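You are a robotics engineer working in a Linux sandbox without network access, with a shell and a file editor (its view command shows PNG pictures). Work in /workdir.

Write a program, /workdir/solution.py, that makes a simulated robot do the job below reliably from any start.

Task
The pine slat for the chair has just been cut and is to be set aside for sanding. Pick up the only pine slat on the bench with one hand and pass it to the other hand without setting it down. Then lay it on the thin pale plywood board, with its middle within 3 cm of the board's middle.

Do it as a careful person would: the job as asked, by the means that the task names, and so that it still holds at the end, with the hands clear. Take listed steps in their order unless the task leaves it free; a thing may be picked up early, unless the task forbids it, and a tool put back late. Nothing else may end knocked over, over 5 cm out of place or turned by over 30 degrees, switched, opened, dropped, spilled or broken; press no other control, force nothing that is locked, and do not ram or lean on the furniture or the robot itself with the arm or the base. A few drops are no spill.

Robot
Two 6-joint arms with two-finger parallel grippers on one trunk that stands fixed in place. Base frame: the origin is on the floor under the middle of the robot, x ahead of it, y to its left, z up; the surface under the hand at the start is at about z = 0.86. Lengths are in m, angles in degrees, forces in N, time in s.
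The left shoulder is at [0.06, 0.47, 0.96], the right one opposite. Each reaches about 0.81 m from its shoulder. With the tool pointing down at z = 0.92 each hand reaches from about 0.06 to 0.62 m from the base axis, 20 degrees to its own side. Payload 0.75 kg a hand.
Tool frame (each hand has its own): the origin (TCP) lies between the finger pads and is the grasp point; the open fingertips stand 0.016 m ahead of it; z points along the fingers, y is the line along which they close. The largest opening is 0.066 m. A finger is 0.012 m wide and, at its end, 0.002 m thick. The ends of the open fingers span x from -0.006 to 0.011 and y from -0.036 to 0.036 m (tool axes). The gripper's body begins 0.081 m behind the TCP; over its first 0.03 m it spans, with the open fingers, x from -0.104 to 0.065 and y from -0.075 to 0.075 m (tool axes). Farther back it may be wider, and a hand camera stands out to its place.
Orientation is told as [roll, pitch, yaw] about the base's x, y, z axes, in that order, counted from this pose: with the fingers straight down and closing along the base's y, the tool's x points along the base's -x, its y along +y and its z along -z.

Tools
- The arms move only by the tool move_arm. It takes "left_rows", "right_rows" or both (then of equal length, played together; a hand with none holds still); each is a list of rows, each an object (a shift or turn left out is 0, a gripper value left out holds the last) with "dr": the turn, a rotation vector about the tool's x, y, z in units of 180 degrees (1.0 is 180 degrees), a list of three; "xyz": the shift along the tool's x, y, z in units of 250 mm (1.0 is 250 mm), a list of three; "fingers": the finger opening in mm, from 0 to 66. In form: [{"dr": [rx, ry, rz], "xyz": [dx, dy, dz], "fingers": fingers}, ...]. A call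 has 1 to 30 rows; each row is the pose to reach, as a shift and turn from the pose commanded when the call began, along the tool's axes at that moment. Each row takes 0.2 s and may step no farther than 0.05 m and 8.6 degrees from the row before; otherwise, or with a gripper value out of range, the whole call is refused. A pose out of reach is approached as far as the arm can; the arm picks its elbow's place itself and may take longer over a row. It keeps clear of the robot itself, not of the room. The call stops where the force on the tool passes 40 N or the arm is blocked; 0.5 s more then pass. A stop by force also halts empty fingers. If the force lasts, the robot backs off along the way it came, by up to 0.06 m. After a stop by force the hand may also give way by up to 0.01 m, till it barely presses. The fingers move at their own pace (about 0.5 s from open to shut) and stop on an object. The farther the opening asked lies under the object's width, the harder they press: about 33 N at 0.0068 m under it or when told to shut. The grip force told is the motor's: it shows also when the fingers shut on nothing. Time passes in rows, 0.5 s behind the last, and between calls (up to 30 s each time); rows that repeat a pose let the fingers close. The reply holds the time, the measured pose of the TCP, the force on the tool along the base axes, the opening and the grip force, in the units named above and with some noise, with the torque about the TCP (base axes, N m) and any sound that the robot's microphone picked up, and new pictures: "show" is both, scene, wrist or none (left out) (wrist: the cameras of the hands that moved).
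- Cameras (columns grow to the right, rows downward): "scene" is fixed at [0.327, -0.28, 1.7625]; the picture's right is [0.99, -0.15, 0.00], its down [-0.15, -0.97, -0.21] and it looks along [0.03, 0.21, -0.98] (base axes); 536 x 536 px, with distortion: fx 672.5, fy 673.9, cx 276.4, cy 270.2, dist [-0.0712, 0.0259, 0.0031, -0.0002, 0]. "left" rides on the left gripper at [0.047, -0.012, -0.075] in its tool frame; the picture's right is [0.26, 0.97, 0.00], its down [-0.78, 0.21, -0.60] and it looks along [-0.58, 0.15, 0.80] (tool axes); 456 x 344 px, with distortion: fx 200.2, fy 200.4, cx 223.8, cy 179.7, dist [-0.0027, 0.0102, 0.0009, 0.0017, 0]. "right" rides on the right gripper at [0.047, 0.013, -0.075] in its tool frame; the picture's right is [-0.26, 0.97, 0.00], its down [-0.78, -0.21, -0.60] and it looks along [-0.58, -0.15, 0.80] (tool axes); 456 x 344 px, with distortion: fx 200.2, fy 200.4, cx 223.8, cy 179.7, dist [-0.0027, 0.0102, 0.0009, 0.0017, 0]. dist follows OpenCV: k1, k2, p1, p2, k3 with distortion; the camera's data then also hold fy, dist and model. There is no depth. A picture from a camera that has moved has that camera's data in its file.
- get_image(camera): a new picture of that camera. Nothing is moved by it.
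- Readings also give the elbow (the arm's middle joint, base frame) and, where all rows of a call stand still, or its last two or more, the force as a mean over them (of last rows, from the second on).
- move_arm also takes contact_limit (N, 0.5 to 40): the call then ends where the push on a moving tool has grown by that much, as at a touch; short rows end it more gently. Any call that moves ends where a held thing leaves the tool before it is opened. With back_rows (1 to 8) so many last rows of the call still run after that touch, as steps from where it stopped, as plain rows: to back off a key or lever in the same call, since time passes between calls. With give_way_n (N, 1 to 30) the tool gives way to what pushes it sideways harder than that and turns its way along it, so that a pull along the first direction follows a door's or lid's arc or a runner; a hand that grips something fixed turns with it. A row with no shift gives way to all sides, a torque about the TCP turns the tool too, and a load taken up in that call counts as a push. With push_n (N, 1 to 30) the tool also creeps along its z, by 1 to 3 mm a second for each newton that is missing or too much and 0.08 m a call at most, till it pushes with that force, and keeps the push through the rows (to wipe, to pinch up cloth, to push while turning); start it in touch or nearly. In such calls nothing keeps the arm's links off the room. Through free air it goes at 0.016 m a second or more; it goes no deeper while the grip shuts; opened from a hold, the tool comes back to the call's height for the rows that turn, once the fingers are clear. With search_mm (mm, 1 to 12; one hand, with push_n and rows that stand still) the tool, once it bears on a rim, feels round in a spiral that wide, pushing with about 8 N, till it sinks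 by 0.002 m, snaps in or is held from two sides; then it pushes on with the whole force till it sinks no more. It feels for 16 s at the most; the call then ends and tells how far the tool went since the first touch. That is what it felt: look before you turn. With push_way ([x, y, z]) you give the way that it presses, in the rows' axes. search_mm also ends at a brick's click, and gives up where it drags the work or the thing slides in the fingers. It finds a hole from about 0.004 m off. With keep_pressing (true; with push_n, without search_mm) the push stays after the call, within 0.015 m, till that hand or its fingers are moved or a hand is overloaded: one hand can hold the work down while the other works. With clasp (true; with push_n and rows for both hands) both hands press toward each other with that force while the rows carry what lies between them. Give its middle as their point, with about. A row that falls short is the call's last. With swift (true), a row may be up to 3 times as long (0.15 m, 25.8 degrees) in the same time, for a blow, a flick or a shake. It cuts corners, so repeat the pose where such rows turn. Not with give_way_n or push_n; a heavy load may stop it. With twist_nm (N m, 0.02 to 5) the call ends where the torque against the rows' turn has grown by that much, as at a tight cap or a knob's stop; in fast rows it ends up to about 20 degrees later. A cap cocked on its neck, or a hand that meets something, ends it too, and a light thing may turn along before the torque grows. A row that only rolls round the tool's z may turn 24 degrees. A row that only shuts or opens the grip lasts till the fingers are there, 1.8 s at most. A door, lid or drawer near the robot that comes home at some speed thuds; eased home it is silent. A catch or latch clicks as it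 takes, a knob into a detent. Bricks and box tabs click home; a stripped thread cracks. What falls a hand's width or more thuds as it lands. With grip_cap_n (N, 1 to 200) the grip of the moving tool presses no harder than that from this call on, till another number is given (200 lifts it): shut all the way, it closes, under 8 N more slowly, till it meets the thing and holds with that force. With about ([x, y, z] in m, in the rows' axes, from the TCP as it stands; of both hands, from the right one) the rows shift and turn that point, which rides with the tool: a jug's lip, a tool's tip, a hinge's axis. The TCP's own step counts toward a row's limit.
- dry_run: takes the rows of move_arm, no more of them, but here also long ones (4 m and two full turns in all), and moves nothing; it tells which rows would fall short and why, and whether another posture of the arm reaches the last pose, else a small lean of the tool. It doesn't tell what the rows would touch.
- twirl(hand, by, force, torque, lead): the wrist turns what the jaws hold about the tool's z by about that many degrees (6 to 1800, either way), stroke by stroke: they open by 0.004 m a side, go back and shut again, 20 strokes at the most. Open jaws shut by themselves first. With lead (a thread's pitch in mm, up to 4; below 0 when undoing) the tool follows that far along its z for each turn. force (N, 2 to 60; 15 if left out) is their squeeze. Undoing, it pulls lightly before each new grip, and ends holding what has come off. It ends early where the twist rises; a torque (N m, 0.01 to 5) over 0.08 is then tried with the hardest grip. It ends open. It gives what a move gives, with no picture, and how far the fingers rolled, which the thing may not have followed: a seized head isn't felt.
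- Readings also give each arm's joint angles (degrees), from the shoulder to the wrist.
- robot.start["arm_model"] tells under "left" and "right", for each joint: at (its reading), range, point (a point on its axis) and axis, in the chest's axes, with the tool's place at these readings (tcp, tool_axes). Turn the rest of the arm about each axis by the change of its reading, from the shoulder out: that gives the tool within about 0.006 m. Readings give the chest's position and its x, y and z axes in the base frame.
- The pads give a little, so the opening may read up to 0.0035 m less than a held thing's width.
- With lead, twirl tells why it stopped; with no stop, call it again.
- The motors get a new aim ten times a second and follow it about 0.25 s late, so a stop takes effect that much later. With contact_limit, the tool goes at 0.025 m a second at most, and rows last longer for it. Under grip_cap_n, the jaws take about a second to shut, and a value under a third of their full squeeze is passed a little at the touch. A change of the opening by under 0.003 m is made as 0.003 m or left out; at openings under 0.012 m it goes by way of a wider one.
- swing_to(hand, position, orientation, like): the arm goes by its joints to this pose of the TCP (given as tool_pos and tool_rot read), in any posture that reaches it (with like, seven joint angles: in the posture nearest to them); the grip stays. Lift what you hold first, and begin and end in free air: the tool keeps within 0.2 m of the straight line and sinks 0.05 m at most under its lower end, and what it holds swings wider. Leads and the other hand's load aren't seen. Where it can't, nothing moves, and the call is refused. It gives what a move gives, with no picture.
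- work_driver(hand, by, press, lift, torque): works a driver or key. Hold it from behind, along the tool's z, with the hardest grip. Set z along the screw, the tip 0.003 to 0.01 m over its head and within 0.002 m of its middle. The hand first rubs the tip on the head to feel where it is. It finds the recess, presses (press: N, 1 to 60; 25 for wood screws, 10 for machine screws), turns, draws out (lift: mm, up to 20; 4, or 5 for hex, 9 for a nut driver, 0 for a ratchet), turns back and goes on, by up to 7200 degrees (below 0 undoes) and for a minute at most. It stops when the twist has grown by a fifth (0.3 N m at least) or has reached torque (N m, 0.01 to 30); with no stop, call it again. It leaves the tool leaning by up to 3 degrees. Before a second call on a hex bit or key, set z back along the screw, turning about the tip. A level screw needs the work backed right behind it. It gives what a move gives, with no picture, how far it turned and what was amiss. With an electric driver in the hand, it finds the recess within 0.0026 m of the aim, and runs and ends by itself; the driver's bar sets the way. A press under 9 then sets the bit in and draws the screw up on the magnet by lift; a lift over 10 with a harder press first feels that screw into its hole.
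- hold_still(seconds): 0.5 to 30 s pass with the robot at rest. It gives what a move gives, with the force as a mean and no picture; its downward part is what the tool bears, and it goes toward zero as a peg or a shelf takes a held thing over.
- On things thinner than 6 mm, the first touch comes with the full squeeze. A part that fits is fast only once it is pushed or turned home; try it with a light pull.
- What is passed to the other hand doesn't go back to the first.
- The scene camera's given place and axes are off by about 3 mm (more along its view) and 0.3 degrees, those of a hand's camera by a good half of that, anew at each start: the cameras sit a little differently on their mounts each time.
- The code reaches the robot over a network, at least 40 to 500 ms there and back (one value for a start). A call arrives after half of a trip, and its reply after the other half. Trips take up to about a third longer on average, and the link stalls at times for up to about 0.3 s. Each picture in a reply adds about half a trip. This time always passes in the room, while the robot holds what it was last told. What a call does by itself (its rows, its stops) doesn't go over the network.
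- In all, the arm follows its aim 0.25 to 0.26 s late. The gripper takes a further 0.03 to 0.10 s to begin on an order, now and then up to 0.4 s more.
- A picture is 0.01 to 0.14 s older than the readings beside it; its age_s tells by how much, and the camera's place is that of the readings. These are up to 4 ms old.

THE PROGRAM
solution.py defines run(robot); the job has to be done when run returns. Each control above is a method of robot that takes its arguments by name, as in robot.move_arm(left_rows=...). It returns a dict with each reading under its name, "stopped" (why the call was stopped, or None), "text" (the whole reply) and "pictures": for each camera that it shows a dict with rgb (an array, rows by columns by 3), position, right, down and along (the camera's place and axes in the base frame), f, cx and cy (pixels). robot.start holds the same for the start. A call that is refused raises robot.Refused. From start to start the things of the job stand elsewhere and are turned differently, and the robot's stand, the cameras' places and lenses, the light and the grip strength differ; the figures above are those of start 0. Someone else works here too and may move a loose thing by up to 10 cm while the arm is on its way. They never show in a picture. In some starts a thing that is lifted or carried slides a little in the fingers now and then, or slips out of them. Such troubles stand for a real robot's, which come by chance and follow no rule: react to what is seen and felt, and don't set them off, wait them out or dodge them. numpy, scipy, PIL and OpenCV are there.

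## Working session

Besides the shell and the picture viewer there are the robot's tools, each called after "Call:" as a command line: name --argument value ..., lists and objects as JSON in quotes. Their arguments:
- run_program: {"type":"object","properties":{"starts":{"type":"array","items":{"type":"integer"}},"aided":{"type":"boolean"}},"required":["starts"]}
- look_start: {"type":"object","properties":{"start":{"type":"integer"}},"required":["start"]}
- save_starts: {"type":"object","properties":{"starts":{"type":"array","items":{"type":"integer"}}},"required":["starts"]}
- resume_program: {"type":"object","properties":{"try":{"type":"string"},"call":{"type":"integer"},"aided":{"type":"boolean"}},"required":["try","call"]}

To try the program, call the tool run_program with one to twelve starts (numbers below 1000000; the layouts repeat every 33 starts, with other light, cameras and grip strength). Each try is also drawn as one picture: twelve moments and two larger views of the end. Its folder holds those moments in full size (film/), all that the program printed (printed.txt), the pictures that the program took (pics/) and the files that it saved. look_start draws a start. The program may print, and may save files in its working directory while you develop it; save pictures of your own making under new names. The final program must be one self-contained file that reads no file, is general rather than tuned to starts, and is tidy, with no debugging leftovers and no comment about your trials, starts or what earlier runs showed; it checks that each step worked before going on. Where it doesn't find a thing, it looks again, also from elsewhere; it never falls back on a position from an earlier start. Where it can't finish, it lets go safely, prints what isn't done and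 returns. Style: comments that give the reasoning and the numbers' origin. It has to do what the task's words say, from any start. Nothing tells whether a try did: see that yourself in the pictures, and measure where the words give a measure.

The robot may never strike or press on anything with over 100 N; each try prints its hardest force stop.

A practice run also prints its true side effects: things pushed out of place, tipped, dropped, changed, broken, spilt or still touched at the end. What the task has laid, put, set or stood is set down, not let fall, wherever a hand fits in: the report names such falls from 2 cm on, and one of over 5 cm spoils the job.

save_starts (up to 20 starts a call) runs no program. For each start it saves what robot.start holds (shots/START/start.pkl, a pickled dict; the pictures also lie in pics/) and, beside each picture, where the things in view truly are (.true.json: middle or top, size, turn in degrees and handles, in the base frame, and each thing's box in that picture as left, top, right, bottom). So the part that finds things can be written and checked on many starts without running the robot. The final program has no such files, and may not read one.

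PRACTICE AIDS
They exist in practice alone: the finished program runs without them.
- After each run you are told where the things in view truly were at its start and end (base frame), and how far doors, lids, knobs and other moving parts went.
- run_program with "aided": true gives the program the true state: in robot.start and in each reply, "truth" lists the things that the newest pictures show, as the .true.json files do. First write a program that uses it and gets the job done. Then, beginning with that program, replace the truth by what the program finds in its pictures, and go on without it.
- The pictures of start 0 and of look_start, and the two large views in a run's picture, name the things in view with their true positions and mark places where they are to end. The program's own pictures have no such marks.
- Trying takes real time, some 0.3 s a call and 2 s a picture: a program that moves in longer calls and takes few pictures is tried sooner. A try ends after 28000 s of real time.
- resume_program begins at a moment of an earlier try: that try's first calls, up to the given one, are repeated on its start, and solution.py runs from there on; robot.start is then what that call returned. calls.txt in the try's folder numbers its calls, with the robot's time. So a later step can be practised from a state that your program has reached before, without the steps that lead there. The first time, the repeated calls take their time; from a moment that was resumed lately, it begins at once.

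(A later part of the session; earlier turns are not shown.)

```bash
cd /workdir && sed -n 440,900p dev/src.py
```

```text
        ways = {}
        for hand, goal in goals.items():
            way = self.tool(hand).inverse() @ goal
            ways[hand] = way.place, Rotation.from_matrix(way.axes).as_rotvec()
        # A row may go 0.05 m or turn 0.15 rad, so a radian counts as 0.33 m.
        steps = max(max(np.linalg.norm(shift), np.linalg.norm(spin) * 0.33) for shift, spin in ways.values()) / step
        paces = [1.0] if steps <= 0.5 else [0.3, 0.7] + [1.0] * int(np.ceil(max(steps - 2, 0))) + [0.7, 0.3]
        shares = (np.cumsum(paces) / np.sum(paces))[:30]
        rows = {hand + "_rows": [{"xyz": (share * shift / 0.25).tolist(), "dr": (share * spin / np.pi).tolist()}
                                 for share in shares] for hand, (shift, spin) in ways.items()}
        self.reading = self.robot.move_arm(**rows)
        self.check_load()
        return self.reading["stopped"]

    def nudge(self, hand, shift):
        """Shift a hand slowly. Returns how far it followed."""
        before = self.tool(hand)
        self.send({hand: before.shifted(shift)}, step=0.01)
        return self.tool(hand).place - before.place

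    def miss(self, hand, goal):
        """The distance from a goal; a turn counts by what it does 0.1 m from the TCP."""
        way = self.tool(hand).inverse() @ goal
        return max(np.linalg.norm(way.place), 0.1 * Rotation.from_matrix(way.axes).magnitude())

    def move(self, goals, within=0.02, step=0.045):
        """The soft joints come to rest short of a goal, so the rest of the way is sent again."""
        stops = 0
        for _ in range(3):
            stop = self.send(goals, step)
            if stop:
                stops += 1
                if stops > 1:  # one stop may be the joints' friction, two are an obstacle
                    raise Setback(stop)
            elif all(self.miss(hand, goal) < within for hand, goal in goals.items()):
                return
        if any(self.miss(hand, goal) > max(within, 0.02) for hand, goal in goals.items()):
            raise Setback("the arm did not get to its goal")

    def fingers(self, hand, opening):
        """Four rows and the pause behind them outlast the gripper's stroke and delay (1 s together)."""
        for _ in range(3):
            self.reading = self.robot.move_arm(**{hand + "_rows": [{"fingers": opening}] * 4})
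            if not self.reading["stopped"]:
                return


# ---------------------------------------------------------------- the job

class Job:
    def __init__(self, robot):
        self.arms = Arms(robot)
        self.troubles = Setback, robot.Refused
        self.giver, self.taker = "right", "left"
        self.size = SLAT  # as it lies: flat, or on its edge after a fall
        self.board = None  # where the board was last seen
        self.origin = None  # where the slat was last picked up
        self.grip = None  # the holding tool in the slat's frame
        self.passed = False
        self.laid = None  # where the slat was let go on the board
        self.failed_yaws = []  # ways of laying it that did not work

    # -- looking round

    def rise(self, hand, z):
        tool = self.arms.tool(hand)
        if tool.place[2] < z - 0.02:
            self.arms.move({hand: drawn_in(hand, tool.shifted(UP * (z - tool.place[2])))}, within=0.03, step=0.03)

    def park(self, hands):
        """Up, then back in front of the shoulder, out of the scene camera's way. A held slat stays level."""
        places = {hand: Pose([0.29, SIDE[hand] * 0.40, 1.10], self.grip.axes if hand == self.arms.holder else TOOL_DOWN)
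                  for hand in hands}
        places = {hand: place for hand, place in places.items() if self.arms.miss(hand, place) > 0.04}
        for hand in places:
            self.rise(hand, TRAVEL_Z)
        if places:
            self.arms.move(places, within=0.04)

    def hand_views(self, spots):
        for spot in spots:
            place = lookout(self.giver, spot)
            if self.arms.miss(self.giver, place) > 0.03:
                self.arms.move({self.giver: place}, within=0.03)
            yield self.arms.look(self.giver)

    def views(self, spots):
        """The scene; then, for as long as more is asked for (glare may wash it out), the free hand's views."""
        return chain([self.arms.look("scene")], self.hand_views(spots))

    def spot_board(self, view, known):
        """Settle the view on the board if it shows it. A board that is known from a moment ago stays as it is."""
        seen = view.find(BOARD, self.board)
        if self.board and view.steady:
            # With its ends covered the outline can slide lengthwise: keep the old place while it fits about as well.
            still = view.fit(self.board, BOARD, (0.002, 0.002, 0, 0, 0, 0.7))
            seen = still if still.quality() > seen.quality() - 0.1 else seen
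        # A faint outline will do where the board is expected, but a new place takes a good one.
        shift = apart(seen.pose, self.board) if self.board else np.inf
        if seen.quality() < (FAINT if shift < 0.02 else 0.52) or (known and shift > 0.04):
            return False
        if not known:
            self.board = resting(seen.pose, BOARD, None)
        view.settle_on(seen.pose, self.board)
        return True

    def spot_slat(self, view):
        if not self.origin:  # until it has been lifted, it lies flat on the bench
            view.board = None
            return view.find(SLAT)
        if self.laid:
            seen = view.refine(self.laid, self.size)
            if seen.likely():
                return seen
        seen = view.find(SLAT)
        if seen.quality() < CLEAR and not self.laid:  # it has fallen, perhaps on its edge
            on_edge = view.find(SLAT[[0, 2, 1]])
            seen = on_edge if on_edge.quality() > seen.quality() + 0.1 else seen
        return seen

    def survey(self):
        """Find the board and, unless it is held, the slat, whose sighting is returned."""
        self.park(SIDE)
        board_seen, doubtful = False, []
        for view in self.views(([self.board.place] if self.board else []) + SPOTS):
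            board_seen = self.spot_board(view, board_seen) or board_seen
            if not board_seen:
                continue
            if self.arms.holder:
                return None
            seen = self.spot_slat(view)
            if not seen.likely():
                continue
            # A sighting that is not clear may be the board's rim or grain, so it needs a second witness.
            witnesses = [other.pose for other in doubtful] + ([self.laid] if self.laid else [])
            if seen.quality() > CLEAR or any(alike(seen.pose, pose, 0.03, 10) for pose in witnesses):
                return seen
            if seen.sides.min() > FAINT:
                doubtful.append(seen)
        if doubtful:  # the hand's camera checks it from close by before the fingers go down
            return max(doubtful, key=Sighting.quality)
        raise Stuck("the slat was not found" if board_seen else "the board was not found")

    # -- gripping

    def sight(self, hand, slat, grip, spread):
        """The slat as this hand's camera sees it. The camera shares the hand's errors, so they cancel."""
        held = self.arms.holder is not None
        span = (-0.13, 0.04) if held else (-1.0, 1.0)  # the holding hand hides what lies beyond
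        seen = self.arms.look(hand, None if held else self.board).fit(slat, self.size, spread, grip.place[0], span)
        if seen.sides.min() < FAINT or (not held and seen.ends[0] < 0.25):
            raise Setback(f"the {hand} hand's camera does not show the slat where it should be")
        return seen

    def approach(self, hand, slat, grip, height, low, high):
        """Steer the hand to that height over its grip, until its error (along, across, up) is in low..high."""
        arms = self.arms
        aim = grip.shifted([-0.3 * height, 0, height])
        goal, gain = slat @ aim, 1.0
        for _ in range(8):
            way = goal.place - arms.tool(hand).place
            if arms.send({hand: goal}, step=0.025):
                raise Setback(f"the {hand} hand was stopped on its way to the slat")
            # A short move adds little error. The near end is out of sight by now, so the place along is kept.
            slat = self.sight(hand, slat, grip, (0.008, 0.004, 0.0035, 0.5, 1.3, 0.7)).pose.abreast(slat)
            error = slat.local(arms.tool(hand).place) - aim.place
            correction = -slat.axes @ (error * ((error < low) | (error > high)))
            if not correction.any():
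                return slat
            gain = gain / 2 if correction @ way < 0 else min(2 * gain, 1.0)  # sticking joints overshoot
            goal = arms.tool(hand).shifted(gain * correction)
        raise Setback(f"the {hand} hand does not come to rest round the slat")

    def take(self, hand, slat, grip):
        """Grip the slat, whether it lies or the other hand holds it."""
        arms = self.arms
        # First a look from 7 cm above the grip. For a lying slat it is from behind its end, so that both ends show.
        standoff = slat @ Pose([-0.09 if arms.holder else -0.155, 0, grip.place[2] + 0.07], grip.axes)
        arms.move({hand: drawn_in(hand, standoff.shifted(UP * max(TRAVEL_Z - standoff.place[2], 0)))}, within=0.04)
        arms.move({hand: standoff}, within=0.012)
        seen = self.sight(hand, slat, grip, (0.015, 0.012, 0.012, 1.5, 2.5, 4))  # the whole error of an arm
        if not arms.holder and seen.ends[1] < 0.25:
            raise Setback("the slat's near end is not where it was")
        slat = seen.pose.abreast(slat) if arms.holder else seen.pose
        # The open fingers clear the slat by 14 mm a side; half of that is allowed, and less before going down.
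        slat = self.approach(hand, slat, grip, 0.035, [-0.01, -0.005, -0.012], [0.01, 0.005, 0.012])
        slat = self.approach(hand, slat, grip, 0.0, [-0.01, -0.007, -0.008], [0.01, 0.007, 0.005])
        arms.fingers(hand, SHUT)
        if not arms.grips(hand, self.size[1]):
            raise Setback(f"the {hand} hand did not get hold of the slat")
        arms.holder, arms.held_width = hand, self.size[1]
        self.grip = Pose([slat.local(arms.tool(hand).place)[0], 0, grip.place[2]], grip.axes)

    def held_slat(self):
        return self.arms.tool(self.arms.holder) @ self.grip.inverse()

    def regard_grip(self):
        """See how the slat sits in the fingers: the pads fix it sideways, but it can tip between them."""
        hand = self.arms.holder
        view = self.arms.look(hand, self.board)
        seen = view.fit(self.held_slat(), self.size, (0.01, 0.0015, 0.003, 1.5, 5, 1), self.grip.place[0])
        if seen.sides.min() > 0.35:
            grip = seen.pose.inverse() @ self.arms.tool(hand)
            self.grip = Pose([self.grip.place[0], *grip.place[1:]], grip.axes)

    def flat_grip(self):
        """The grip as it is once the slat lies flat again."""
        return grip_pose(self.size, -self.grip.place[0])

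    def carry(self, slat):
        self.arms.move({self.arms.holder: slat @ self.grip}, within=0.012, step=0.03)

    def pick(self, hand, slat):
        """Lift the slat by the end that suits the arm; grip farther out or lean more only for the sake of reach."""
        options = [(pose, grip_pose(self.size, offset, lean), abs(offset - OFFSET) * 150 + abs(lean - LEAN) / 6)
                   for pose in (slat, slat.reversed())
                   for offset in (0.045, OFFSET, 0.07, 0.085) for lean in (LEAN, LEAN + 5)]
        slat, grip, _ = min(options, key=lambda option: option[2] + strain(hand, option[0] @ option[1]))
        if stretch(hand, slat @ grip) > FULL_REACH + 0.005:
            raise Stuck(f"the slat is out of the {hand} hand's reach")
        self.take(hand, slat, grip)
        self.origin, self.laid = slat, None
        lifted = self.arms.tool(hand).shifted(UP * (CARRY_Z - slat.place[2]))
        self.arms.move({hand: drawn_in(hand, lifted)}, step=0.02)
        self.regard_grip()

    def let_go(self, hand):
        """Open, and draw the fingers back and up, clear of the slat."""
        arms = self.arms
        if arms.holder == hand:
            arms.holder = None
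        for _ in range(2):
            if arms.width(hand) < 0.063:
                arms.fingers(hand, OPEN)
        tool = arms.tool(hand)
        if tool.place[2] < TRAVEL_Z - 0.02:
            arms.move({hand: drawn_in(hand, tool.shifted(0.04 * (UP - tool.axes[:, 2])))}, within=0.03, step=0.02)

    # -- the handover

    def meeting_place(self, grip):
        """The slat pointing from hand to hand, in easy reach of both.

        It stays 0.10 to 0.14 m short of the board's middle, so that the taking hand comes down over the bare board
        and not over whatever stands beyond it.
        """
        side = SIDE[self.taker]
        wished = self.board.place[:2] - [0, 0.14 * side]

        def cost(slat):
            taking = (slat.reversed() @ grip).shifted(0.05 * UP)
            return (strain(self.giver, slat @ self.grip) + strain(self.taker, taking)
                    + 20 * np.linalg.norm(slat.place[:2] - wished)
                    + 200 * max((slat.place[1] - wished[1]) * side - 0.04, 0))

        places = (level((x, y), CARRY_Z, 90 * side)
                  for x in np.arange(0.30, 0.55, 0.01) for y in np.arange(-0.2, 0.2, 0.01))
        return min(places, key=cost)

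    def hand_over(self):
        # The taker grips as near to the middle as the two bodies allow, where the slat is least apt to tip.
        offset = self.grip.point(FRONT)[0] + HAND_GAP + grip_pose(self.size, 0).point(FRONT)[0]
        grip = grip_pose(self.size, max(offset, 0.035))
        meeting = self.meeting_place(grip)
        self.carry(meeting)
        self.regard_grip()
        if self.arms.miss(self.giver, meeting @ self.grip) > 0.012:  # it has tipped on the way
            self.carry(meeting)
        self.take(self.taker, self.held_slat().reversed(), grip)
        self.passed = True
        self.let_go(self.giver)
        self.park([self.giver])
        self.regard_grip()

    # -- laying down

    def overhang(self, slat, tool):
        """How far the slat or the low part of the gripper's body juts over the board's edge on the arm's side."""
        axis = np.argmax(np.abs(self.board.axes[1, :2]))
        outward = self.board.axes[:, axis] * np.sign(SIDE[self.arms.holder] * self.board.axes[1, axis])
        body = tool.point([[x, y, -0.081] for x in (0, 0.065) for y in (-0.075, 0.075)])
        corners = slat.point([[x * self.size[0], y * self.size[1], 0] for x in (-0.5, 0.5) for y in (-0.5, 0.5)])
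        return np.max((np.vstack([body, corners]) - self.board.place) @ outward) - BOARD[axis] / 2

    def resting_place(self):
        """The slat on the board's middle, as nearly along it as the reach and the room for the hand allow.

        Other things may stand right beside the board, so the hand should stay 25 mm (an arm's error) within its
        edge. A shift of 6 mm sideways and a turn of 10 degrees each weigh about as much as a strain of 1.
        """
        def cost(option):
            slat, untidiness = option
            tool = slat @ self.flat_grip()
            failed = sum(max(10 - abs(wrap(slat.yaw - yaw)), 0) / 2 for yaw in self.failed_yaws)
            return (untidiness + failed + strain(self.arms.holder, tool.shifted(HOVER * UP))
                    + 150 * max(self.overhang(slat, tool) + 0.025, 0))

        options = [(resting(level(self.board.point([0, shift, 0]), 0, self.board.yaw + askew), self.size, self.board),
                    abs(wrap(2 * askew)) / 20 + abs(shift) * 160)
                   for askew in np.arange(0, 360, 2.5) for shift in (-0.006, 0, 0.006)]
        return min(options, key=cost)[0]

    def watch(self, slat, spread):
        """Where the held slat truly is over the board, which must not have moved; the guess if it does not show."""
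        before, board_seen = self.board, False
        for view in self.views([before.place]):
            if self.spot_board(view, board_seen):
                board_seen = True
                if apart(self.board, before) > 0.04:
                    break
                seen = view.fit(slat, self.size, spread, self.grip.place[0])
                if seen.sides.min() > 0.27 and apart(seen.pose, slat) < 0.05:  # the hand covers a part of the sides
                    return seen.pose
        if board_seen and apart(self.board, before) <= 0.04:
            return slat
        self.failed_yaws.clear()
        if not board_seen:
            self.survey()
        raise Setback("the board is not where it was")

    def touch_down(self, z):
        """Lower the slat until it is borne. Returns whether that was at about the height z of the tool.

        Friction swamps the force reading, so the touch is told by the hand no longer following steps of 8 mm.
        The soft arm presses with only a few newtons for that, and the lag is taken back before letting go.
        """
        arms, hand = self.arms, self.arms.holder
        arms.nudge(hand, UP * min(z - arms.tool(hand).place[2], 0))
        lag = 0.0
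        for _ in range(8):
            sunk = -arms.nudge(hand, -0.008 * UP)[2]
            lag = lag + 0.008 - sunk if sunk < 0.004 else max(0.008 - sunk, 0)
            if lag > 0.011:  # more than one step, which sticking joints alone may swallow
                break
        arms.nudge(hand, lag * UP)
        return arms.tool(hand).place[2] < z + 0.015

    def lay_down(self):
        arms, hand = self.arms, self.arms.holder
        flat, goal = self.flat_grip(), self.resting_place()
        from_middle = goal.place - self.board.place
        self.failed_yaws.append(goal.yaw)  # until it has worked
        # A slat that has tipped in the fingers needs more height for its low end; the board levels it again.
        tool = goal @ flat
        slope = (tool @ self.grip.inverse()).axes[2, 0]
        hover = HOVER + abs(slope) * self.size[0] / 2 + slope * flat.place[0]
        arms.move({hand: drawn_in(hand, tool.shifted(UP * max(CARRY_Z - goal.place[2], hover + 0.02)))}, step=0.03)
        arms.move({hand: tool.shifted(hover * UP)}, within=0.012, step=0.03)
        felt = self.held_slat()
        seen = self.watch(felt.shifted(-0.005 * UP), (0.012, 0.010, 0.005, 0, 3, 3))  # the arm sags unread
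        for _ in range(3):
            bias = (seen.place - felt.place) * [1, 1, 0]
            tool = level(self.board.place + from_middle - bias, goal.place[2], goal.yaw) @ flat
            arms.move({hand: tool.shifted(hover * UP)}, within=0.006, step=0.03)
            if not self.touch_down(tool.place[2]):
                raise Setback("the hand met something above the board")
            self.grip, hover = flat, HOVER
            felt = self.held_slat()
            seen = self.watch(level(felt.place + bias, goal.place[2], felt.yaw), (0.010, 0.008, 0, 0, 0, 3))
            if apart(seen, self.board) < 0.016:  # about half of the allowance: letting go may shift it a little
                break
        self.failed_yaws.clear()
        self.laid = seen
        self.let_go(hand)

    # -- the whole

    def advance(self):
        """Do whatever is left to do. Returns True once a look shows the slat laid and centred."""
        if not self.arms.holder:
            seen = self.survey()
            if self.laid and apart(seen.pose, self.board) < CENTRED:
                self.park(SIDE)
                return True
            self.size = seen.size
            slat = resting(seen.pose, self.size, self.board)
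            if not self.passed:
                self.giver, self.taker = min(permutations(SIDE), key=lambda hands: (
                    np.linalg.norm(slat.place - SHOULDER[hands[0]])
                    + np.linalg.norm(self.board.place - SHOULDER[hands[1]])))
            hand = self.taker if self.passed else self.giver  # once passed, it does not go back to the first hand
            self.park([other for other in SIDE if other != hand])
            self.pick(hand, slat)
        if not self.passed:
            self.hand_over()
        self.lay_down()
        return False

    def recover(self):
        """Empty hands open and withdraw; a held slat goes up into free air."""
        for hand in SIDE:
            if hand != self.arms.holder:
                self.let_go(hand)
                self.park([hand])
        if self.arms.holder:
            self.rise(self.arms.holder, CARRY_Z + 0.05)
            self.regard_grip()

    def do(self):
        troubled = False
        for _ in range(MAX_ROUNDS):
            try:
                if troubled:
                    self.recover()
                    troubled = False
                if self.advance():
                    return
            except self.troubles as setback:
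                print("Setback:", setback)
                troubled = True
        raise Stuck("too many setbacks")

    def give_up(self):
        """Set a held slat down, on the board if it has been passed and else where it lay, and withdraw."""
        for _ in range(3):
            with suppress(*self.troubles):
                self.recover()
                hand = self.arms.holder
                if hand:
                    tool = (self.resting_place() if self.passed else self.origin) @ self.flat_grip()
                    self.arms.move({hand: drawn_in(hand, tool.shifted(0.1 * UP))}, step=0.03)
                    self.arms.move({hand: tool.shifted(HOVER * UP)}, step=0.03)
                    self.touch_down(tool.place[2])
                    self.let_go(hand)
                    self.park([hand])
                return


def run(robot):
    job = Job(robot)
    try:
        job.do()
        print("Done: the slat has been passed and lies on the middle of the board.")
    except Stuck as trouble:
        job.give_up()
        passing = "" if job.passed else "passing the slat to the other hand and "
        print(f"Not done: {passing}laying the slat on the middle of the board ({trouble}).")
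```

```bash
cd /workdir && cat dev/debug.py; cat runs/021_start134/printed.txt; cat runs/021_start134/trace.txt | cut -c1-220
```

```text
# ======== development logging (not part of the final program) ========
import pickle as _pk, sys as _sys
_LOG=[]; _STATE={}
np.set_printoptions(precision=1,suppress=True,linewidth=220)
def _who(n=3):
    f=_sys._getframe(2); names=[]
    while f and len(names)<n:
        if f.f_code.co_name not in ('send','move','look','<listcomp>','<genexpr>','nudge','run','_call','do','sight','approach'): names.append(f.f_code.co_name)
        f=f.f_back
    return '<'.join(names[:2])
def _tr(r):
    o=''
    for t in r.get('truth') or []:
        if 'pine slat' in t['name']: o+=f" S{t['centre']} y{t['yaw']} t{t['tilt']}"
        if 'plywood shim' in t['name'] and t['centre']!=_STATE.get('b'): o+=f" B{t['centre']} y{t['yaw']}"; _STATE['b']=t['centre']
    return o
class _Rec:
    def __init__(s,robot): s._r=robot; s.start=robot.start; s.Refused=robot.Refused; s.n=0
    def __getattr__(s,name):
        def _call(**kw):
            r=getattr(s._r,name)(**kw); s.n+=1; _STATE['n']=s.n; _STATE['r']=r
            _LOG.append(('call',s.n,name,_who(),kw,{k:v for k,v in r.items() if k!='pictures'}))
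            if name=='move_arm' and kw.get('show')=='scene': print(f'{s.n:3d} scene',_tr(r))
            elif name=='move_arm' and 'show' in kw and not r['stopped']:
                if 'hand_views' in _who(): print(f'{s.n:3d} handview',_tr(r))
            elif name=='move_arm':
                o=f"{s.n:3d} t{r['time_s']:.0f} {_who()}"
                for h in ('left','right'):
                    if h+'_rows' in kw: o+=f" {h[0].upper()}x{len(kw[h+'_rows'])} {np.array(r[h+'_tool_pos'])*1000} {np.array(r[h+'_tool_rot'])} F{np.array(r[h+'_contact_force'])} w{r[h+'_gripper_width']*1000:.1f} g{r[h+'_grip_force']:.0f}"
                print(o+_tr(r)+(' STOP '+r['stopped'] if r['stopped'] else ''))
            elif name=='get_image' and r.get('truth') and kw['camera']=='scene': print(f'{s.n:3d} scene',_tr(r))
            return r
        return _call
_fit=View.fit
def _lfit(self,guess,size,spread,pivot=0.0,span=(-1.0,1.0),**kw):
    f=_fit(self,guess,size,spread,pivot,span,**kw)
    cam=[c for c,p in _STATE['r'].get('pictures',{}).items() if p is self.picture]; cam=cam[0] if cam else '?'
    d=guess.inverse()@f.pose; a=np.array([pivot,0,0])
    o=f"{_STATE['n']:3d}    fit {cam} {'B' if size[1]>0.1 else 'S'} {_who()} sides{f.sides*100} ends{f.ends*100} d{(d.point(a)-a)*1000} ypr{Rotation.from_matrix(d.axes).as_euler('ZYX',degrees=True)}"
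    if cam in SIDE:
        r=_STATE['r']; t=f.pose.inverse()@Pose(r[cam+'_tool_pos'],turn('xyz',r[cam+'_tool_rot'])@TOOL_DOWN)
        o+=f" tcp{t.place*1000} {Rotation.from_matrix(t.axes@TOOL_DOWN).as_euler('ZYX',degrees=True)}"
    else: o+=f" at{f.pose.place*1000} {f.pose.yaw:.1f}"
    if not _who().startswith('find'): print(o)
    pic={k:v for k,v in self.picture.items() if k!='rgb'}; pic['cam']=(self.camera.place,self.camera.axes); pic['steady']=self.steady; pic['board']=self.board and (self.board.place,self.board.axes)
    _LOG.append(('fit',_STATE['n'],cam,_who(),pic,(guess.place,guess.axes),size,spread,pivot,span,(f.pose.place,f.pose.axes),f.sides,f.ends,kw))
    return f
View.fit=_lfit
_find=View.find
def _lfind(self,size,hint=None):
    f=_find(self,size,hint); _LOG.append(('find',_STATE['n'],size,hint and (hint.place,hint.axes),(f.pose.place,f.pose.axes),f.sides,f.ends)); print(f"{_STATE['n']:3d}    find {'scene' if self.picture is _STATE['r']['pictures'].get('scene') else 'hand'} {size*1000} q{f.quality():.2f} sides{f.sides*100} ends{f.ends*100} at{f.pose.place*1000} {f.pose.yaw:.1f}"); return f
View.find=_lfind
HOOK=''
_carry=Job.carry; _lay=Job.lay_down; _send=Arms.send; _pick=Job.pick; _adv=Job.advance; _take=Job.take
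def _drop(job):
    a=job.arms; h=a.holder; print('HOOK drop',h); a.fingers(h,50); a.fingers(h,0)
def _hcarry(self,slat):
    if 'giveup1' in HOOK: _carry(self,slat); raise Stuck('test')
    if 'slip1' in HOOK and not _STATE.get('s1'):
        _STATE['s1']=1; h=self.arms.holder; t=self.arms.tool(h); g=slat@self.grip; w=t.inverse()@g; k=np.random.uniform(0.1,1)
        self.arms.move({h:t@Pose(k*w.place,Rotation.from_rotvec(k*Rotation.from_matrix(w.axes).as_rotvec()).as_matrix())},step=0.03); _drop(self)
    return _carry(self,slat)
def _hlay(self):
    if 'giveup2' in HOOK: raise Stuck('test')
    if 'slip2' in HOOK and not _STATE.get('s2'):
        _STATE['s2']=1; h=self.arms.holder; t=self.arms.tool(h); g=(self.resting_place()@self.grip).shifted(0.08*UP); w=t.inverse()@g; k=np.random.uniform(0,1)
        self.arms.move({h:t@Pose(k*w.place,Rotation.from_rotvec(k*Rotation.from_matrix(w.axes).as_rotvec()).as_matrix())},step=0.03); _drop(self)
    if 'board' in HOOK and not _STATE.get('b2'):
        _STATE['b2']=1; a=np.random.uniform(np.pi*0.9,np.pi*2.1); self.board=level(self.board.place[:2]+0.09*np.array([np.cos(a),np.sin(a)]),self.board.place[2],self.board.yaw+np.random.uniform(-15,15)); print('HOOK board',self.board.place)
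    _lay(self)
    if 'repick' in HOOK and not _STATE.get('rp'):
        _STATE['rp']=1; seen=self.survey(); print('HOOK repick'); self.pick(self.taker,resting(seen.pose,self.size,self.board)); _lay(self)
def _hpick(self,hand,slat):
    if 'slat' in HOOK and not _STATE.get('sl'):
        _STATE['sl']=1; a=np.random.uniform(0,2*np.pi); r=np.random.uniform(0.03,0.1); slat=level(slat.place[:2]+r*np.array([np.cos(a),np.sin(a)]),slat.place[2],slat.yaw+np.random.uniform(-15,15)); print('HOOK slat',r,np.degrees(a))
    return _pick(self,hand,slat)
_spot=Job.spot_board
def _hspot(self,view,known):
    if 'blind' in HOOK and self.passed and _STATE.get('bl',0)<2:
        _STATE['bl']=_STATE.get('bl',0)+1; print('HOOK blind'); return False
    return _spot(self,view,known)
Job.spot_board=_hspot
Job.carry=_hcarry; Job.lay_down=_hlay; Job.pick=_hpick
if '|' in HOOK:
    HOOK=HOOK.split('|')[int.from_bytes(__import__('os').urandom(2),'big')%len(HOOK.split('|'))]
_run=run
def run(robot):
    import contextlib
    with open('trace.txt','w') as _f, contextlib.redirect_stdout(_f):
        try: _run(_Rec(robot))
        finally: _pk.dump(_LOG,open('log.pkl','wb'))
    print('hook',HOOK)
    for l in open('trace.txt'):
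        if l.startswith(('Setback','Not done','Done')): print(l.strip()[:150])
hook board
Setback: the left hand's camera does not show the slat where it should be
Setback: the left hand's camera does not show the slat where it should be
Setback: the board is not where it was
Done: the slat has been passed and lies on the middle of the board.
  1 t2 rise<park Lx4 [ 371.3  191.6 1058.3] [ 0.6  0.7 -0.1] F[-9.2  8.  -9.3] w66.1 g0 S[0.684, -0.247, 0.87] y-22.0 t0 B[0.516, 0.033, 0.864] y96.0
  2 t4 park<survey Lx9 [ 293.5  398.4 1100. ] [-0.6 -0.4  0. ] F[10.1 -4.5  5.9] w66.1 g0 Rx9 [ 290.4 -399.7 1094.9] [-1.1  0.6  0.2] F[ -2.1  -0.6 -10.2] w66.1 g0 S[0.684, -0.247, 0.87] y-22.0 t0
  3 scene  S[0.684, -0.247, 0.87] y-22.0 t0
  3    fit scene B refine<find sides[75.  77.6] ends[73.9 73.9] d[-0.8  1.8  0. ] ypr[0.3 0.  0. ] at[504.5  35.5 864.5] 6.3
  3    fit scene B refine<find sides[74.3 77.5] ends[74.8 73.2] d[-1.8 -2.6  0. ] ypr[-6.5  0.   0. ] at[504.7  35.6 864.5] 7.5
  3    fit scene B refine<find sides[74.7 77.2] ends[73.4 74. ] d[-3.3  2.5  0. ] ypr[7.5 0.  0. ] at[504.   35.3 864.5] 5.5
  3    fit scene B refine<find sides[51.4 45.9] ends[63.8 67.2] d[ -1.6 -11.8   0. ] ypr[-8.  0.  0.] at[504.5  40.8 864.5] 14.0
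  3    fit scene B refine<find sides[45.3 44.9] ends[62.3 60.8] d[ 1.8 -2.6  0. ] ypr[8. 0. 0.] at[507.1  29.7 864.5] -2.0
  3    find scene [270. 140.   9.] q0.75 sides[75.  77.6] ends[73.9 73.9] at[504.5  35.5 864.5] 6.3
  3    fit scene S refine<find sides[76.  78.8] ends[72.4 77.3] d[-2.8 -0.2  0. ] ypr[0.4 0.  0. ] at[ 675.9 -246.   870. ] -21.6
  3    fit scene S refine<find sides[75.8 78.5] ends[72.5 77.2] d[-3.7 -1.1  0. ] ypr[-7.  0.  0.] at[ 676.  -245.9  870. ] -21.0
  3    fit scene S refine<find sides[40.9 35.4] ends[15.4  8.5] d[-0.4  2.6  0. ] ypr[-0.4  0.   0. ] at[545.2 210.  870. ] 85.6
  3    fit scene S refine<find sides[75.5 78.5] ends[72.4 76.6] d[-0.6  1.   0. ] ypr[7.6 0.  0. ] at[ 676. -246.  870.] -22.4
  3    fit scene S refine<find sides[50.3 40.1] ends[41.8 10.7] d[-7.4  4.5  0. ] ypr[1.9 0.  0. ] at[468.6 166.5 870. ] 1.9
  3    find scene [300.  38.  20.] q0.77 sides[76.  78.8] ends[72.4 77.3] at[ 675.9 -246.   870. ] -21.6
  4 t19 take<pick Rx10 [ 529.7 -192.6 1062.8] [  0.1 -35.2 -21.5] F[-16.4 -15.9  -8.5] w66.1 g0 S[0.684, -0.247, 0.87] y-22.0 t0
  5 t20 take<pick Rx5 [ 535.3 -186.5  957.6] [  0.6 -35.5 -22.3] F[3.1 3.8 4.5] w66.1 g0 S[0.684, -0.247, 0.87] y-22.0 t0
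  6    fit right S take<pick sides[75.7 79.1] ends[77.9 82.2] d[ 2.9 -1.  -8.8] ypr[0.9 2.8 0.2] tcp[-160.     6.    90.5] [ -1.4 -38.3   0.3]
  7 t24 take<pick Rx7 [ 614.  -223.   903.1] [ -0.4 -32.  -20.7] F[-20.6 -12.5  -0.5] w66.1 g0 S[0.684, -0.247, 0.87] y-22.0 t0
  8    fit right S take<pick sides[75.  80.8] ends[78.7  0. ] d[ 0.8 -1.2  5.3] ypr[ 0.1 -0.5  0. ] tcp[-71.2   1.2  36.3] [  0.  -34.4  -0.6]
  9 t27 take<pick Rx4 [ 625.1 -225.9  878.4] [  0.2 -32.3 -20.3] F[-11.   -6.1   2.7] w66.1 g0 S[0.684, -0.247, 0.87] y-22.0 t0
 10    fit right S take<pick sides[76.1 77.9] ends[78.  0.] d[ 4.  -0.8  0.7] ypr[-0.1  0.  -0. ] tcp[-62.1   3.   11.2] [  0.5 -34.6  -0. ]
 11 t30 fingers<take Rx4 [ 626.9 -226.1  878.3] [  0.9 -32.6 -20.9] F[5.3 4.4 4. ] w37.1 g32 S[0.687, -0.244, 0.881] y-22.0 t4
 12 t33 pick<_hpick Rx7 [ 624.8 -228.3  937.1] [ -1.8 -30.8 -19.5] F[-0.8 -1.2 -9.8] w37.1 g33 S[0.684, -0.248, 0.938] y-23.0 t3
 13 t34 pick<_hpick Rx4 [ 628.  -226.9  969.1] [  0.4 -32.3 -20.9] F[ -1.   -1.5 -10.3] w37.1 g33 S[0.687, -0.247, 0.968] y-23.0 t1
 14    fit right S regard_grip<pick sides[59.1 62.6] ends[26.3  0. ] d[ 1.7 -0.3  5.9] ypr[-0.6 -1.1 -0. ] tcp[-58.1   0.3   4.6] [  0.6 -33.9   0. ]
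 15 t41 carry<_hcarry Rx24 [ 429.9 -130.1  979.8] [ -2.7 -34.6  92.1] F[-12.4  -8.   -5.7] w37.1 g33 S[0.428, -0.065, 0.962] y89.0 t6
 16 t43 carry<_hcarry Rx4 [ 428.7 -126.2  969.5] [ -0.9 -34.1  91.4] F[-14.2  -9.5  -4.9] w37.1 g33 S[0.426, -0.061, 0.951] y90.0 t6
 17    fit right S regard_grip<hand_over sides[73.5 74.5] ends[88.9  8.8] d[30.   0.2 -2.9] ypr[ 0.4  3.6 -0.3] tcp[-86.9   0.3   5.5] [  0.  -37.4   0.4]
 18 t48 take<hand_over Lx15 [ 425.4   25.3 1059.8] [  1.6 -37.5 -90. ] F[-15.7  14.5  -8.3] w66.1 g0 S[0.426, -0.06, 0.951] y90.0 t6
 19 t50 take<hand_over Lx4 [ 424.9   22.5 1040.5] [  1.6 -38.8 -91. ] F[ 2.7 -3.4  8. ] w66.1 g0 S[0.426, -0.06, 0.951] y90.0 t6
 20    fit left S take<hand_over sides[77.8 34.6] ends[29.6  0. ] d[27.4  0.8 -0.8] ypr[ 2.6 -4.1 -0.3] tcp[-108.9    0.6   90.2] [ -3.3 -31.4   0.1]
Setback: the left hand's camera does not show the slat where it should be
 21 t55 park<recover Lx15 [ 291.   397.9 1094.5] [-0.4  0.4 -0.4] F[ 8.6 -4.9  3.6] w66.1 g0 S[0.427, -0.059, 0.951] y90.0 t6
 22 t57 rise<recover Rx4 [ 429.6 -124.3  991.3] [  1.3 -33.3  90.2] F[ -1.   -0.3 -10.6] w37.1 g32 S[0.427, -0.06, 0.971] y89.0 t8
 23    fit right S regard_grip<recover sides[72.5 73.3] ends[91.2  8.9] d[30.   0.3  0.2] ypr[ 0.1  0.3 -1.3] tcp[-86.5  -0.2   5.2] [ -1.  -37.7   2. ]
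 24 t60 carry<_hcarry Rx4 [ 421.7 -124.1  969.3] [  1.5 -37.6  89.7] F[16.9 10.   0. ] w37.1 g33 S[0.418, -0.058, 0.954] y90.0 t4
 25    fit right S regard_grip<hand_over sides[66.2 70.4] ends[94.1 10.8] d[30.  -0.1 -0.4] ypr[ 0.2 -0.1 -0.2] tcp[-86.5  -0.    5.6] [ -1.3 -37.5   2.3]
 26 t65 take<hand_over Lx15 [ 421.8   26.  1060.2] [  1.3 -34.1 -89.5] F[-15.7  15.3  -8.5] w66.1 g0 S[0.417, -0.059, 0.954] y89.0 t4
 27 t66 take<hand_over Lx1 [ 420.2   21.6 1047.9] [  1.2 -35.3 -90.6] F[ 5.  -3.4  6.9] w66.1 g0 S[0.417, -0.059, 0.954] y89.0 t4
 28    fit left S take<hand_over sides[78.  42.3] ends[30.9  0. ] d[31.9 -1.2 -0.9] ypr[ 2.1 -4.1 -0.2] tcp[-114.6    4.4   88.9] [ -2.6 -31.3   0.2]
 29 t70 take<hand_over Lx5 [ 417.2  -13.1 1006.8] [  1.  -38.7 -88.5] F[0.3 0.  4.6] w66.1 g0 S[0.417, -0.059, 0.954] y89.0 t4
 30    fit left S take<hand_over sides[78.8 36.8] ends[63.4  0. ] d[ 6.6  0.4 -2.3] ypr[ 0.5 -1.1 -0. ] tcp[-56.8  -0.9  49.4] [ -1.1 -33.5   0.3]
Setback: the left hand's camera does not show the slat where it should be
 31 t73 let_go<recover Lx6 [ 416.8    9.1 1050.9] [ -1.4 -37.1 -87. ] F[-1.8 -0.1 -8.9] w66.1 g0 S[0.417, -0.059, 0.955] y89.0 t4
 32 t77 park<recover Lx14 [ 285.9  400.1 1103.9] [-2.5 -1.3 -0.1] F[ 8.7 -2.5  3.4] w66.1 g0 S[0.417, -0.059, 0.955] y89.0 t3
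 33 t78 rise<recover Rx4 [ 420.4 -126.  1003.8] [  2.1 -37.5  88.9] F[-1.  -1.4 -9.7] w37.1 g33 S[0.418, -0.06, 0.987] y89.0 t4
 34    fit right S regard_grip<recover sides[69.  72.9] ends[89.1  9.3] d[30.  -0.3 -0. ] ypr[-0.1  0.2 -0.2] tcp[-86.5   0.2   5.6] [ -1.4 -37.7   2.6]
 35 t81 carry<_hcarry Rx4 [ 419.7 -125.   987. ] [ -0.2 -39.   90.6] F[3. 1. 6.] w37.1 g32 S[0.416, -0.059, 0.973] y89.0 t2
 36 t83 carry<_hcarry Rx4 [ 420.1 -126.1  963.4] [  2.8 -37.7  88.5] F[-6.6 -2.7 -0.5] w37.1 g32 S[0.416, -0.06, 0.948] y89.0 t4
 37    fit right S regard_grip<hand_over sides[66.9 71. ] ends[93.7  7.5] d[30.  -0.3  0.1] ypr[ 0.1 -0.2  0.9] tcp[-86.5   0.6   5.6] [ -0.8 -37.5   1.4]
 38 t88 take<hand_over Lx15 [ 423.9   23.7 1060.6] [ -0.7 -34.1 -88.6] F[-16.4  16.1  -9. ] w66.1 g0 S[0.416, -0.06, 0.947] y89.0 t4
 39 t89 take<hand_over Lx1 [ 421.7   19.7 1042.1] [ -1.1 -34.9 -89.8] F[ 5.9 -3.5  6.3] w66.1 g0 S[0.416, -0.06, 0.947] y89.0 t4
 40    fit left S take<hand_over sides[75.3 52.3] ends[52.4  0. ] d[20.6 -2.6 -2.6] ypr[ 2.3 -3.5  0.1] tcp[-104.6    4.8   89.3] [ -2.8 -31.6  -0.2]
 41 t93 take<hand_over Lx5 [ 417.8  -15.9 1002. ] [ -0.7 -38.3 -87.4] F[ 4.2 -3.   6.7] w66.1 g0 S[0.416, -0.061, 0.946] y89.0 t5
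 42    fit left S take<hand_over sides[78.7 55.9] ends[60.2  0. ] d[15.1  0.8 -4. ] ypr[ 0.3 -1.6 -0. ] tcp[-64.7  -0.1  52.8] [ -0.8 -33.5   0.4]
 43 t96 take<hand_over Lx4 [418.8 -31.3 960.9] [ -1.5 -39.8 -86.2] F[ 3.  -1.1  5.9] w66.1 g0 S[0.416, -0.061, 0.946] y89.0 t5
 44    fit left S take<hand_over sides[68.5 49.9] ends[51.4  0. ] d[ 6.4  1.5 -0.7] ypr[ 0.3 -0.9  0. ] tcp[-44.   -0.6  11.3] [ -0.  -34.   -0.2]
 45 t99 fingers<take Lx4 [419.  -31.5 959.5] [ -1.8 -39.9 -85.9] F[-3.9  5.   3.9] w37.8 g33 S[0.415, -0.061, 0.945] y90.0 t5
 46 t101 fingers<let_go Rx4 [ 420.  -126.   961.5] [  3.1 -37.7  88.5] F[1.2 0.9 2. ] w66.1 g0 S[0.415, -0.06, 0.943] y89.0 t3
 47 t103 let_go<hand_over Rx6 [ 422.  -151.  1017.3] [  5.2 -36.9  87. ] F[-2.1  0.9 -8.9] w66.1 g0 S[0.415, -0.06, 0.942] y89.0 t3
 48 t104 rise<park Rx4 [ 422.6 -151.3 1060.3] [  5.1 -37.   87. ] F[-1.3 -0.1 -8.6] w66.1 g0 S[0.415, -0.06, 0.942] y89.0 t3
 49 t108 park<hand_over Rx15 [ 289.1 -398.5 1108.2] [ 1.2 -1.4  0.1] F[11.1  2.8  7.5] w66.1 g0 S[0.414, -0.06, 0.94] y89.0 t3
 50    fit left S regard_grip<hand_over sides[79.4 52.5] ends[93.4  0. ] d[30.  -1.3 -0.1] ypr[ 0.9  1.2 -1.1] tcp[-67.8   1.6   9.9] [ -1.8 -36.2   1.4]
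HOOK board [ 0.5 -0.   0.9]
 51 t114 lay_down<_hlay Lx19 [407.4 -24.2 969.6] [  0.  -34.7  -0.7] F[-10.8  26.2  -6.5] w37.4 g33 S[0.438, -0.023, 0.964] y178.0 t2
 52 t116 lay_down<_hlay Lx4 [413.8 -37.2 932.4] [  0.5 -34.7  -0.6] F[-11.5  25.4  -3.3] w37.4 g33 S[0.444, -0.036, 0.927] y178.0 t2
 53 scene  S[0.444, -0.037, 0.927] y178.0 t2
 53    fit scene B refine<find sides[74.8 66.6] ends[76.2 66.6] d[-1.6  1.6  0. ] ypr[-0.4  0.   0. ] at[506.8  35.5 864.5] 5.6
 53    fit scene B refine<find sides[75.  66.2] ends[76.  64.9] d[-2.5  8.6  0. ] ypr[-7.7  0.   0. ] at[507.1  35.4 864.5] 6.3
 53    fit scene B refine<find sides[73.9 67.1] ends[75.8 65.6] d[-4.7  5.2  0. ] ypr[6.8 0.  0. ] at[505.5  35.  864.5] 4.8
 53    fit scene B refine<find sides[47.7 48.8] ends[70.  60.3] d[ -3.3 -17.7   0. ] ypr[-8.  0.  0.] at[509.   33.1 864.5] 14.0
 53    fit scene B refine<find sides[45.6 53.3] ends[59.6 56.9] d[-9.5 12.8  0. ] ypr[8. 0. 0.] at[504.8  30.4 864.5] -2.0
 53    fit scene B refine<find sides[17.5 11.2] ends[17.3 36.3] d[-18.5  -3.3   0. ] ypr[-3.3  0.   0. ] at[433.7 -38.7 864.5] -11.2
 53    find scene [270. 140.   9.] q0.71 sides[74.8 66.6] ends[76.2 66.6] at[506.8  35.5 864.5] 5.6
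 53    fit scene B spot_board<_hspot sides[12.5 10.7] ends[10.4 23.3] d[-1.3 -1.   0. ] ypr[-0.5  0.   0. ] at[451.  -38.8 864.5] -8.4
Setback: the board is not where it was
 54 t123 rise<recover Lx5 [403.4 -17.4 989.4] [  1.8 -34.5  -1.6] F[  8.4 -18.9  -1.6] w37.4 g33 S[0.434, -0.015, 0.983] y179.0 t3
 55    fit left S regard_grip<recover sides[68.8 69.7] ends[61.9  0. ] d[ 4.7  3.7 -1.1] ypr[-0.6 -1.   1.2] tcp[-42.1  -1.9  11.2] [ -0.3 -35.2  -0. ]
 56 t127 lay_down<_hlay Lx5 [463.3  34.5 991.6] [ -2.1 -35.   14.1] F[-14.5  24.   -7.4] w37.4 g33 S[0.493, 0.042, 0.986] y-168.0 t2
 57 t128 lay_down<_hlay Lx4 [465.8  34.1 972.3] [ -0.5 -34.9  13.6] F[-7.8 10.3 -0.2] w37.4 g33 S[0.495, 0.042, 0.966] y-168.0 t2
 58 t130 lay_down<_hlay Lx4 [472.6  26.1 932.5] [ -0.2 -35.1  13.5] F[ 2.1 -5.   5.9] w37.4 g33 S[0.502, 0.033, 0.927] y-168.0 t2
 59 scene  S[0.502, 0.033, 0.926] y-168.0 t2
 59    fit scene B refine<find sides[66.5 76.6] ends[68.4 42.3] d[1.6 1.6 0. ] ypr[0.2 0.  0. ] at[512.9  36.1 864.5] 6.2
 59    fit scene B refine<find sides[65.6 75.4] ends[74.8 46.3] d[1.6 8.2 0. ] ypr[-6.  0.  0.] at[505.4  34.5 864.5] 8.0
 59    fit scene B refine<find sides[65.4 75.7] ends[70.8 46.2] d[0.6 0.8 0. ] ypr[6.7 0.  0. ] at[510.9  36.4 864.5] 4.7
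 59    fit scene B refine<find sides[62.  70.2] ends[74.9 44.3] d[-9.5 -7.2  0. ] ypr[-8.  0.  0.] at[506.8  35.7 864.5] 10.0
 59    fit scene B refine<find sides[38.6 39.5] ends[48.4 28. ] d[ 0.1 -0.7  0. ] ypr[-1.  0.  0.] at[510.3  47.6 864.5] 25.0
 59    fit scene B refine<find sides[65.6 76.4] ends[73.3 45.8] d[-2.5 -0.6  0. ] ypr[1.4 0.  0. ] at[504.3  34.7 864.5] 7.0
 59    find scene [270. 140.   9.] q0.66 sides[65.6 75.4] ends[74.8 46.3] at[505.4  34.5 864.5] 8.0
 59    fit scene B spot_board<_hspot sides[64.5 76.5] ends[74.2 42.1] d[ 0.3 -0.2  0. ] ypr[0.6 0.  0. ] at[507.1  35.4 864.5] 6.1
 59    fit scene S watch<lay_down sides[39.2 61.3] ends[56.2 61.1] d[-21.2  10.8   1.5] ypr[-2.5  2.7 -0.1] at[485.9  40.7 916. ] 11.2
 60 t138 lay_down<_hlay Lx4 [490.9  23.6 926. ] [  0.4 -35.1  12.5] F[-18.2  27.2  -5.4] w37.4 g33 S[0.52, 0.031, 0.92] y-168.0 t2
 61 t140 touch_down<lay_down Lx6 [492.4  23.2 893.4] [  0.1 -35.   12.7] F[-0.3 -0.7  3.5] w37.4 g33 S[0.521, 0.029, 0.887] y-168.0 t2
 62 t141 touch_down<lay_down Lx4 [493.5  22.8 886.2] [  0.  -35.1  12.8] F[ 4.5 -8.4  8.8] w37.4 g33 S[0.522, 0.029, 0.88] y-168.0 t2
 63 t143 touch_down<lay_down Lx4 [494.8  21.8 885.5] [ -0.5 -35.9  13.2] F[ 10.4 -18.4  11.7] w37.4 g33 S[0.524, 0.028, 0.879] y-168.0 t2
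 64 t145 touch_down<lay_down Lx4 [495.7  21.7 885.2] [ -1.3 -36.4  13.7] F[  9.  -16.4  14.6] w37.4 g32 S[0.524, 0.027, 0.879] y-168.0 t1
 65 t146 touch_down<lay_down Lx4 [494.1  23.8 885.9] [  0.  -35.5  12.7] F[-15.1  23.6  -0.2] w37.4 g33 S[0.523, 0.029, 0.88] y-169.0 t2
 66 scene  S[0.523, 0.029, 0.88] y-169.0 t2
 66    fit scene B refine<find sides[56.3 75.5] ends[51.2 28.2] d[0.6 1.2 0. ] ypr[1.1 0.  0. ] at[511.9  35.7 864.5] 7.1
 66    fit scene B refine<find sides[55.8 75.6] ends[52.4 29. ] d[8.3 7.5 0. ] ypr[-6.2  0.   0. ] at[512.1  35.5 864.5] 7.8
 66    fit scene B refine<find sides[31.9 38.9] ends[22.1 61.6] d[ 0.6 -1.2  0. ] ypr[0.5 0.  0. ] at[538.8  75.  864.5] -63.5
 66    fit scene B refine<find sides[58.4 72.1] ends[55.6 21.8] d[ 0.4 -1.9  0. ] ypr[7.1 0.  0. ] at[516.6  36.5 864.5] 5.1
 66    fit scene B refine<find sides[55.6 75.4] ends[52.3 28.6] d[-14.4   9.6   0. ] ypr[-8.  0.  0.] at[512.4  35.4 864.5] 8.0
 66    fit scene B refine<find sides[56.3 75.4] ends[50.9 28. ] d[ 4.7 -0.2  0. ] ypr[1. 0. 0.] at[511.8  35.7 864.5] 7.1
 66    find scene [270. 140.   9.] q0.55 sides[55.8 75.6] ends[52.4 29. ] at[512.1  35.5 864.5] 7.8
 66    fit scene B spot_board<_hspot sides[55.8 73.9] ends[51.5 28.5] d[0.3 0.  0. ] ypr[0.1 0.  0. ] at[507.4  35.4 864.5] 6.2
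 66    fit scene S watch<lay_down sides[53.6 64.3] ends[67.5 43.3] d[ 3.2 -0.6  0. ] ypr[-3.5  0.   0. ] at[511.8  33.8 879. ] 9.2
 67 t154 fingers<let_go Lx4 [493.8  23.3 885.3] [ -0.1 -35.2  12.8] F[-3.   5.   1.5] w66.1 g0 S[0.523, 0.029, 0.879] y-169.0 t0
 68 t156 let_go<lay_down Lx6 [468.1  27.5 933.9] [  2.4 -34.8  11.6] F[  8.7 -12.3  -3.4] w66.1 g0 S[0.523, 0.029, 0.879] y-169.0 t0
 69 t158 rise<park Lx7 [ 439.1   71.  1059.4] [  2.6 -34.7  11.2] F[ 1.1  0.4 -7.8] w66.1 g0 S[0.523, 0.029, 0.879] y-169.0 t0
 70 t161 park<survey Lx11 [ 290.2  401.7 1105.6] [-2.2 -1.1  0.2] F[ 9.8 -3.8  5.9] w66.1 g0 S[0.523, 0.029, 0.879] y-169.0 t0
 71 scene  S[0.523, 0.029, 0.879] y-169.0 t0
 71    fit scene B refine<find sides[76.3 77.7] ends[51.2 55.4] d[-2.1  2.4  0. ] ypr[0.6 0.  0. ] at[503.2  35.9 864.5] 6.6
 71    fit scene B refine<find sides[75.9 77.1] ends[53.2 54.6] d[-2.3 -2.1  0. ] ypr[-6.6  0.   0. ] at[504.1  36.  864.5] 7.4
 71    fit scene B refine<find sides[76.  77.6] ends[49.7 55.1] d[-6.6  0.2  0. ] ypr[7.7 0.  0. ] at[503.6  36.1 864.5] 5.7
 71    fit scene B refine<find sides[51.6 48.6] ends[45.2 42.5] d[-10.3 -14.7   0. ] ypr[-8.  0.  0.] at[505.8  38.3 864.5] 14.0
 71    fit scene B refine<find sides[44.1 50.7] ends[52.3 38.9] d[-4.  -0.5  0. ] ypr[8. 0. 0.] at[506.2  41.1 864.5] -2.0
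 71    fit scene B refine<find sides[76.2 77.6] ends[52.3 55.3] d[-3.3  1.   0. ] ypr[0.5 0.  0. ] at[504.1  36.1 864.5] 6.7
 71    find scene [270. 140.   9.] q0.68 sides[76.2 77.6] ends[52.3 55.3] at[504.1  36.1 864.5] 6.7
 71    fit scene B spot_board<_hspot sides[76.3 77.6] ends[50.7 53.3] d[-0.8  0.7  0. ] ypr[0.3 0.  0. ] at[506.5  36.1 864.5] 6.5
 71    fit scene S refine<spot_slat sides[53.8 85.6] ends[85.5 53.8] d[ 0.6 -2.8  0. ] ypr[1.7 0.  0. ] at[512.8  31.2 879. ] 10.9
Done: the slat has been passed and lies on the middle of the board.
```

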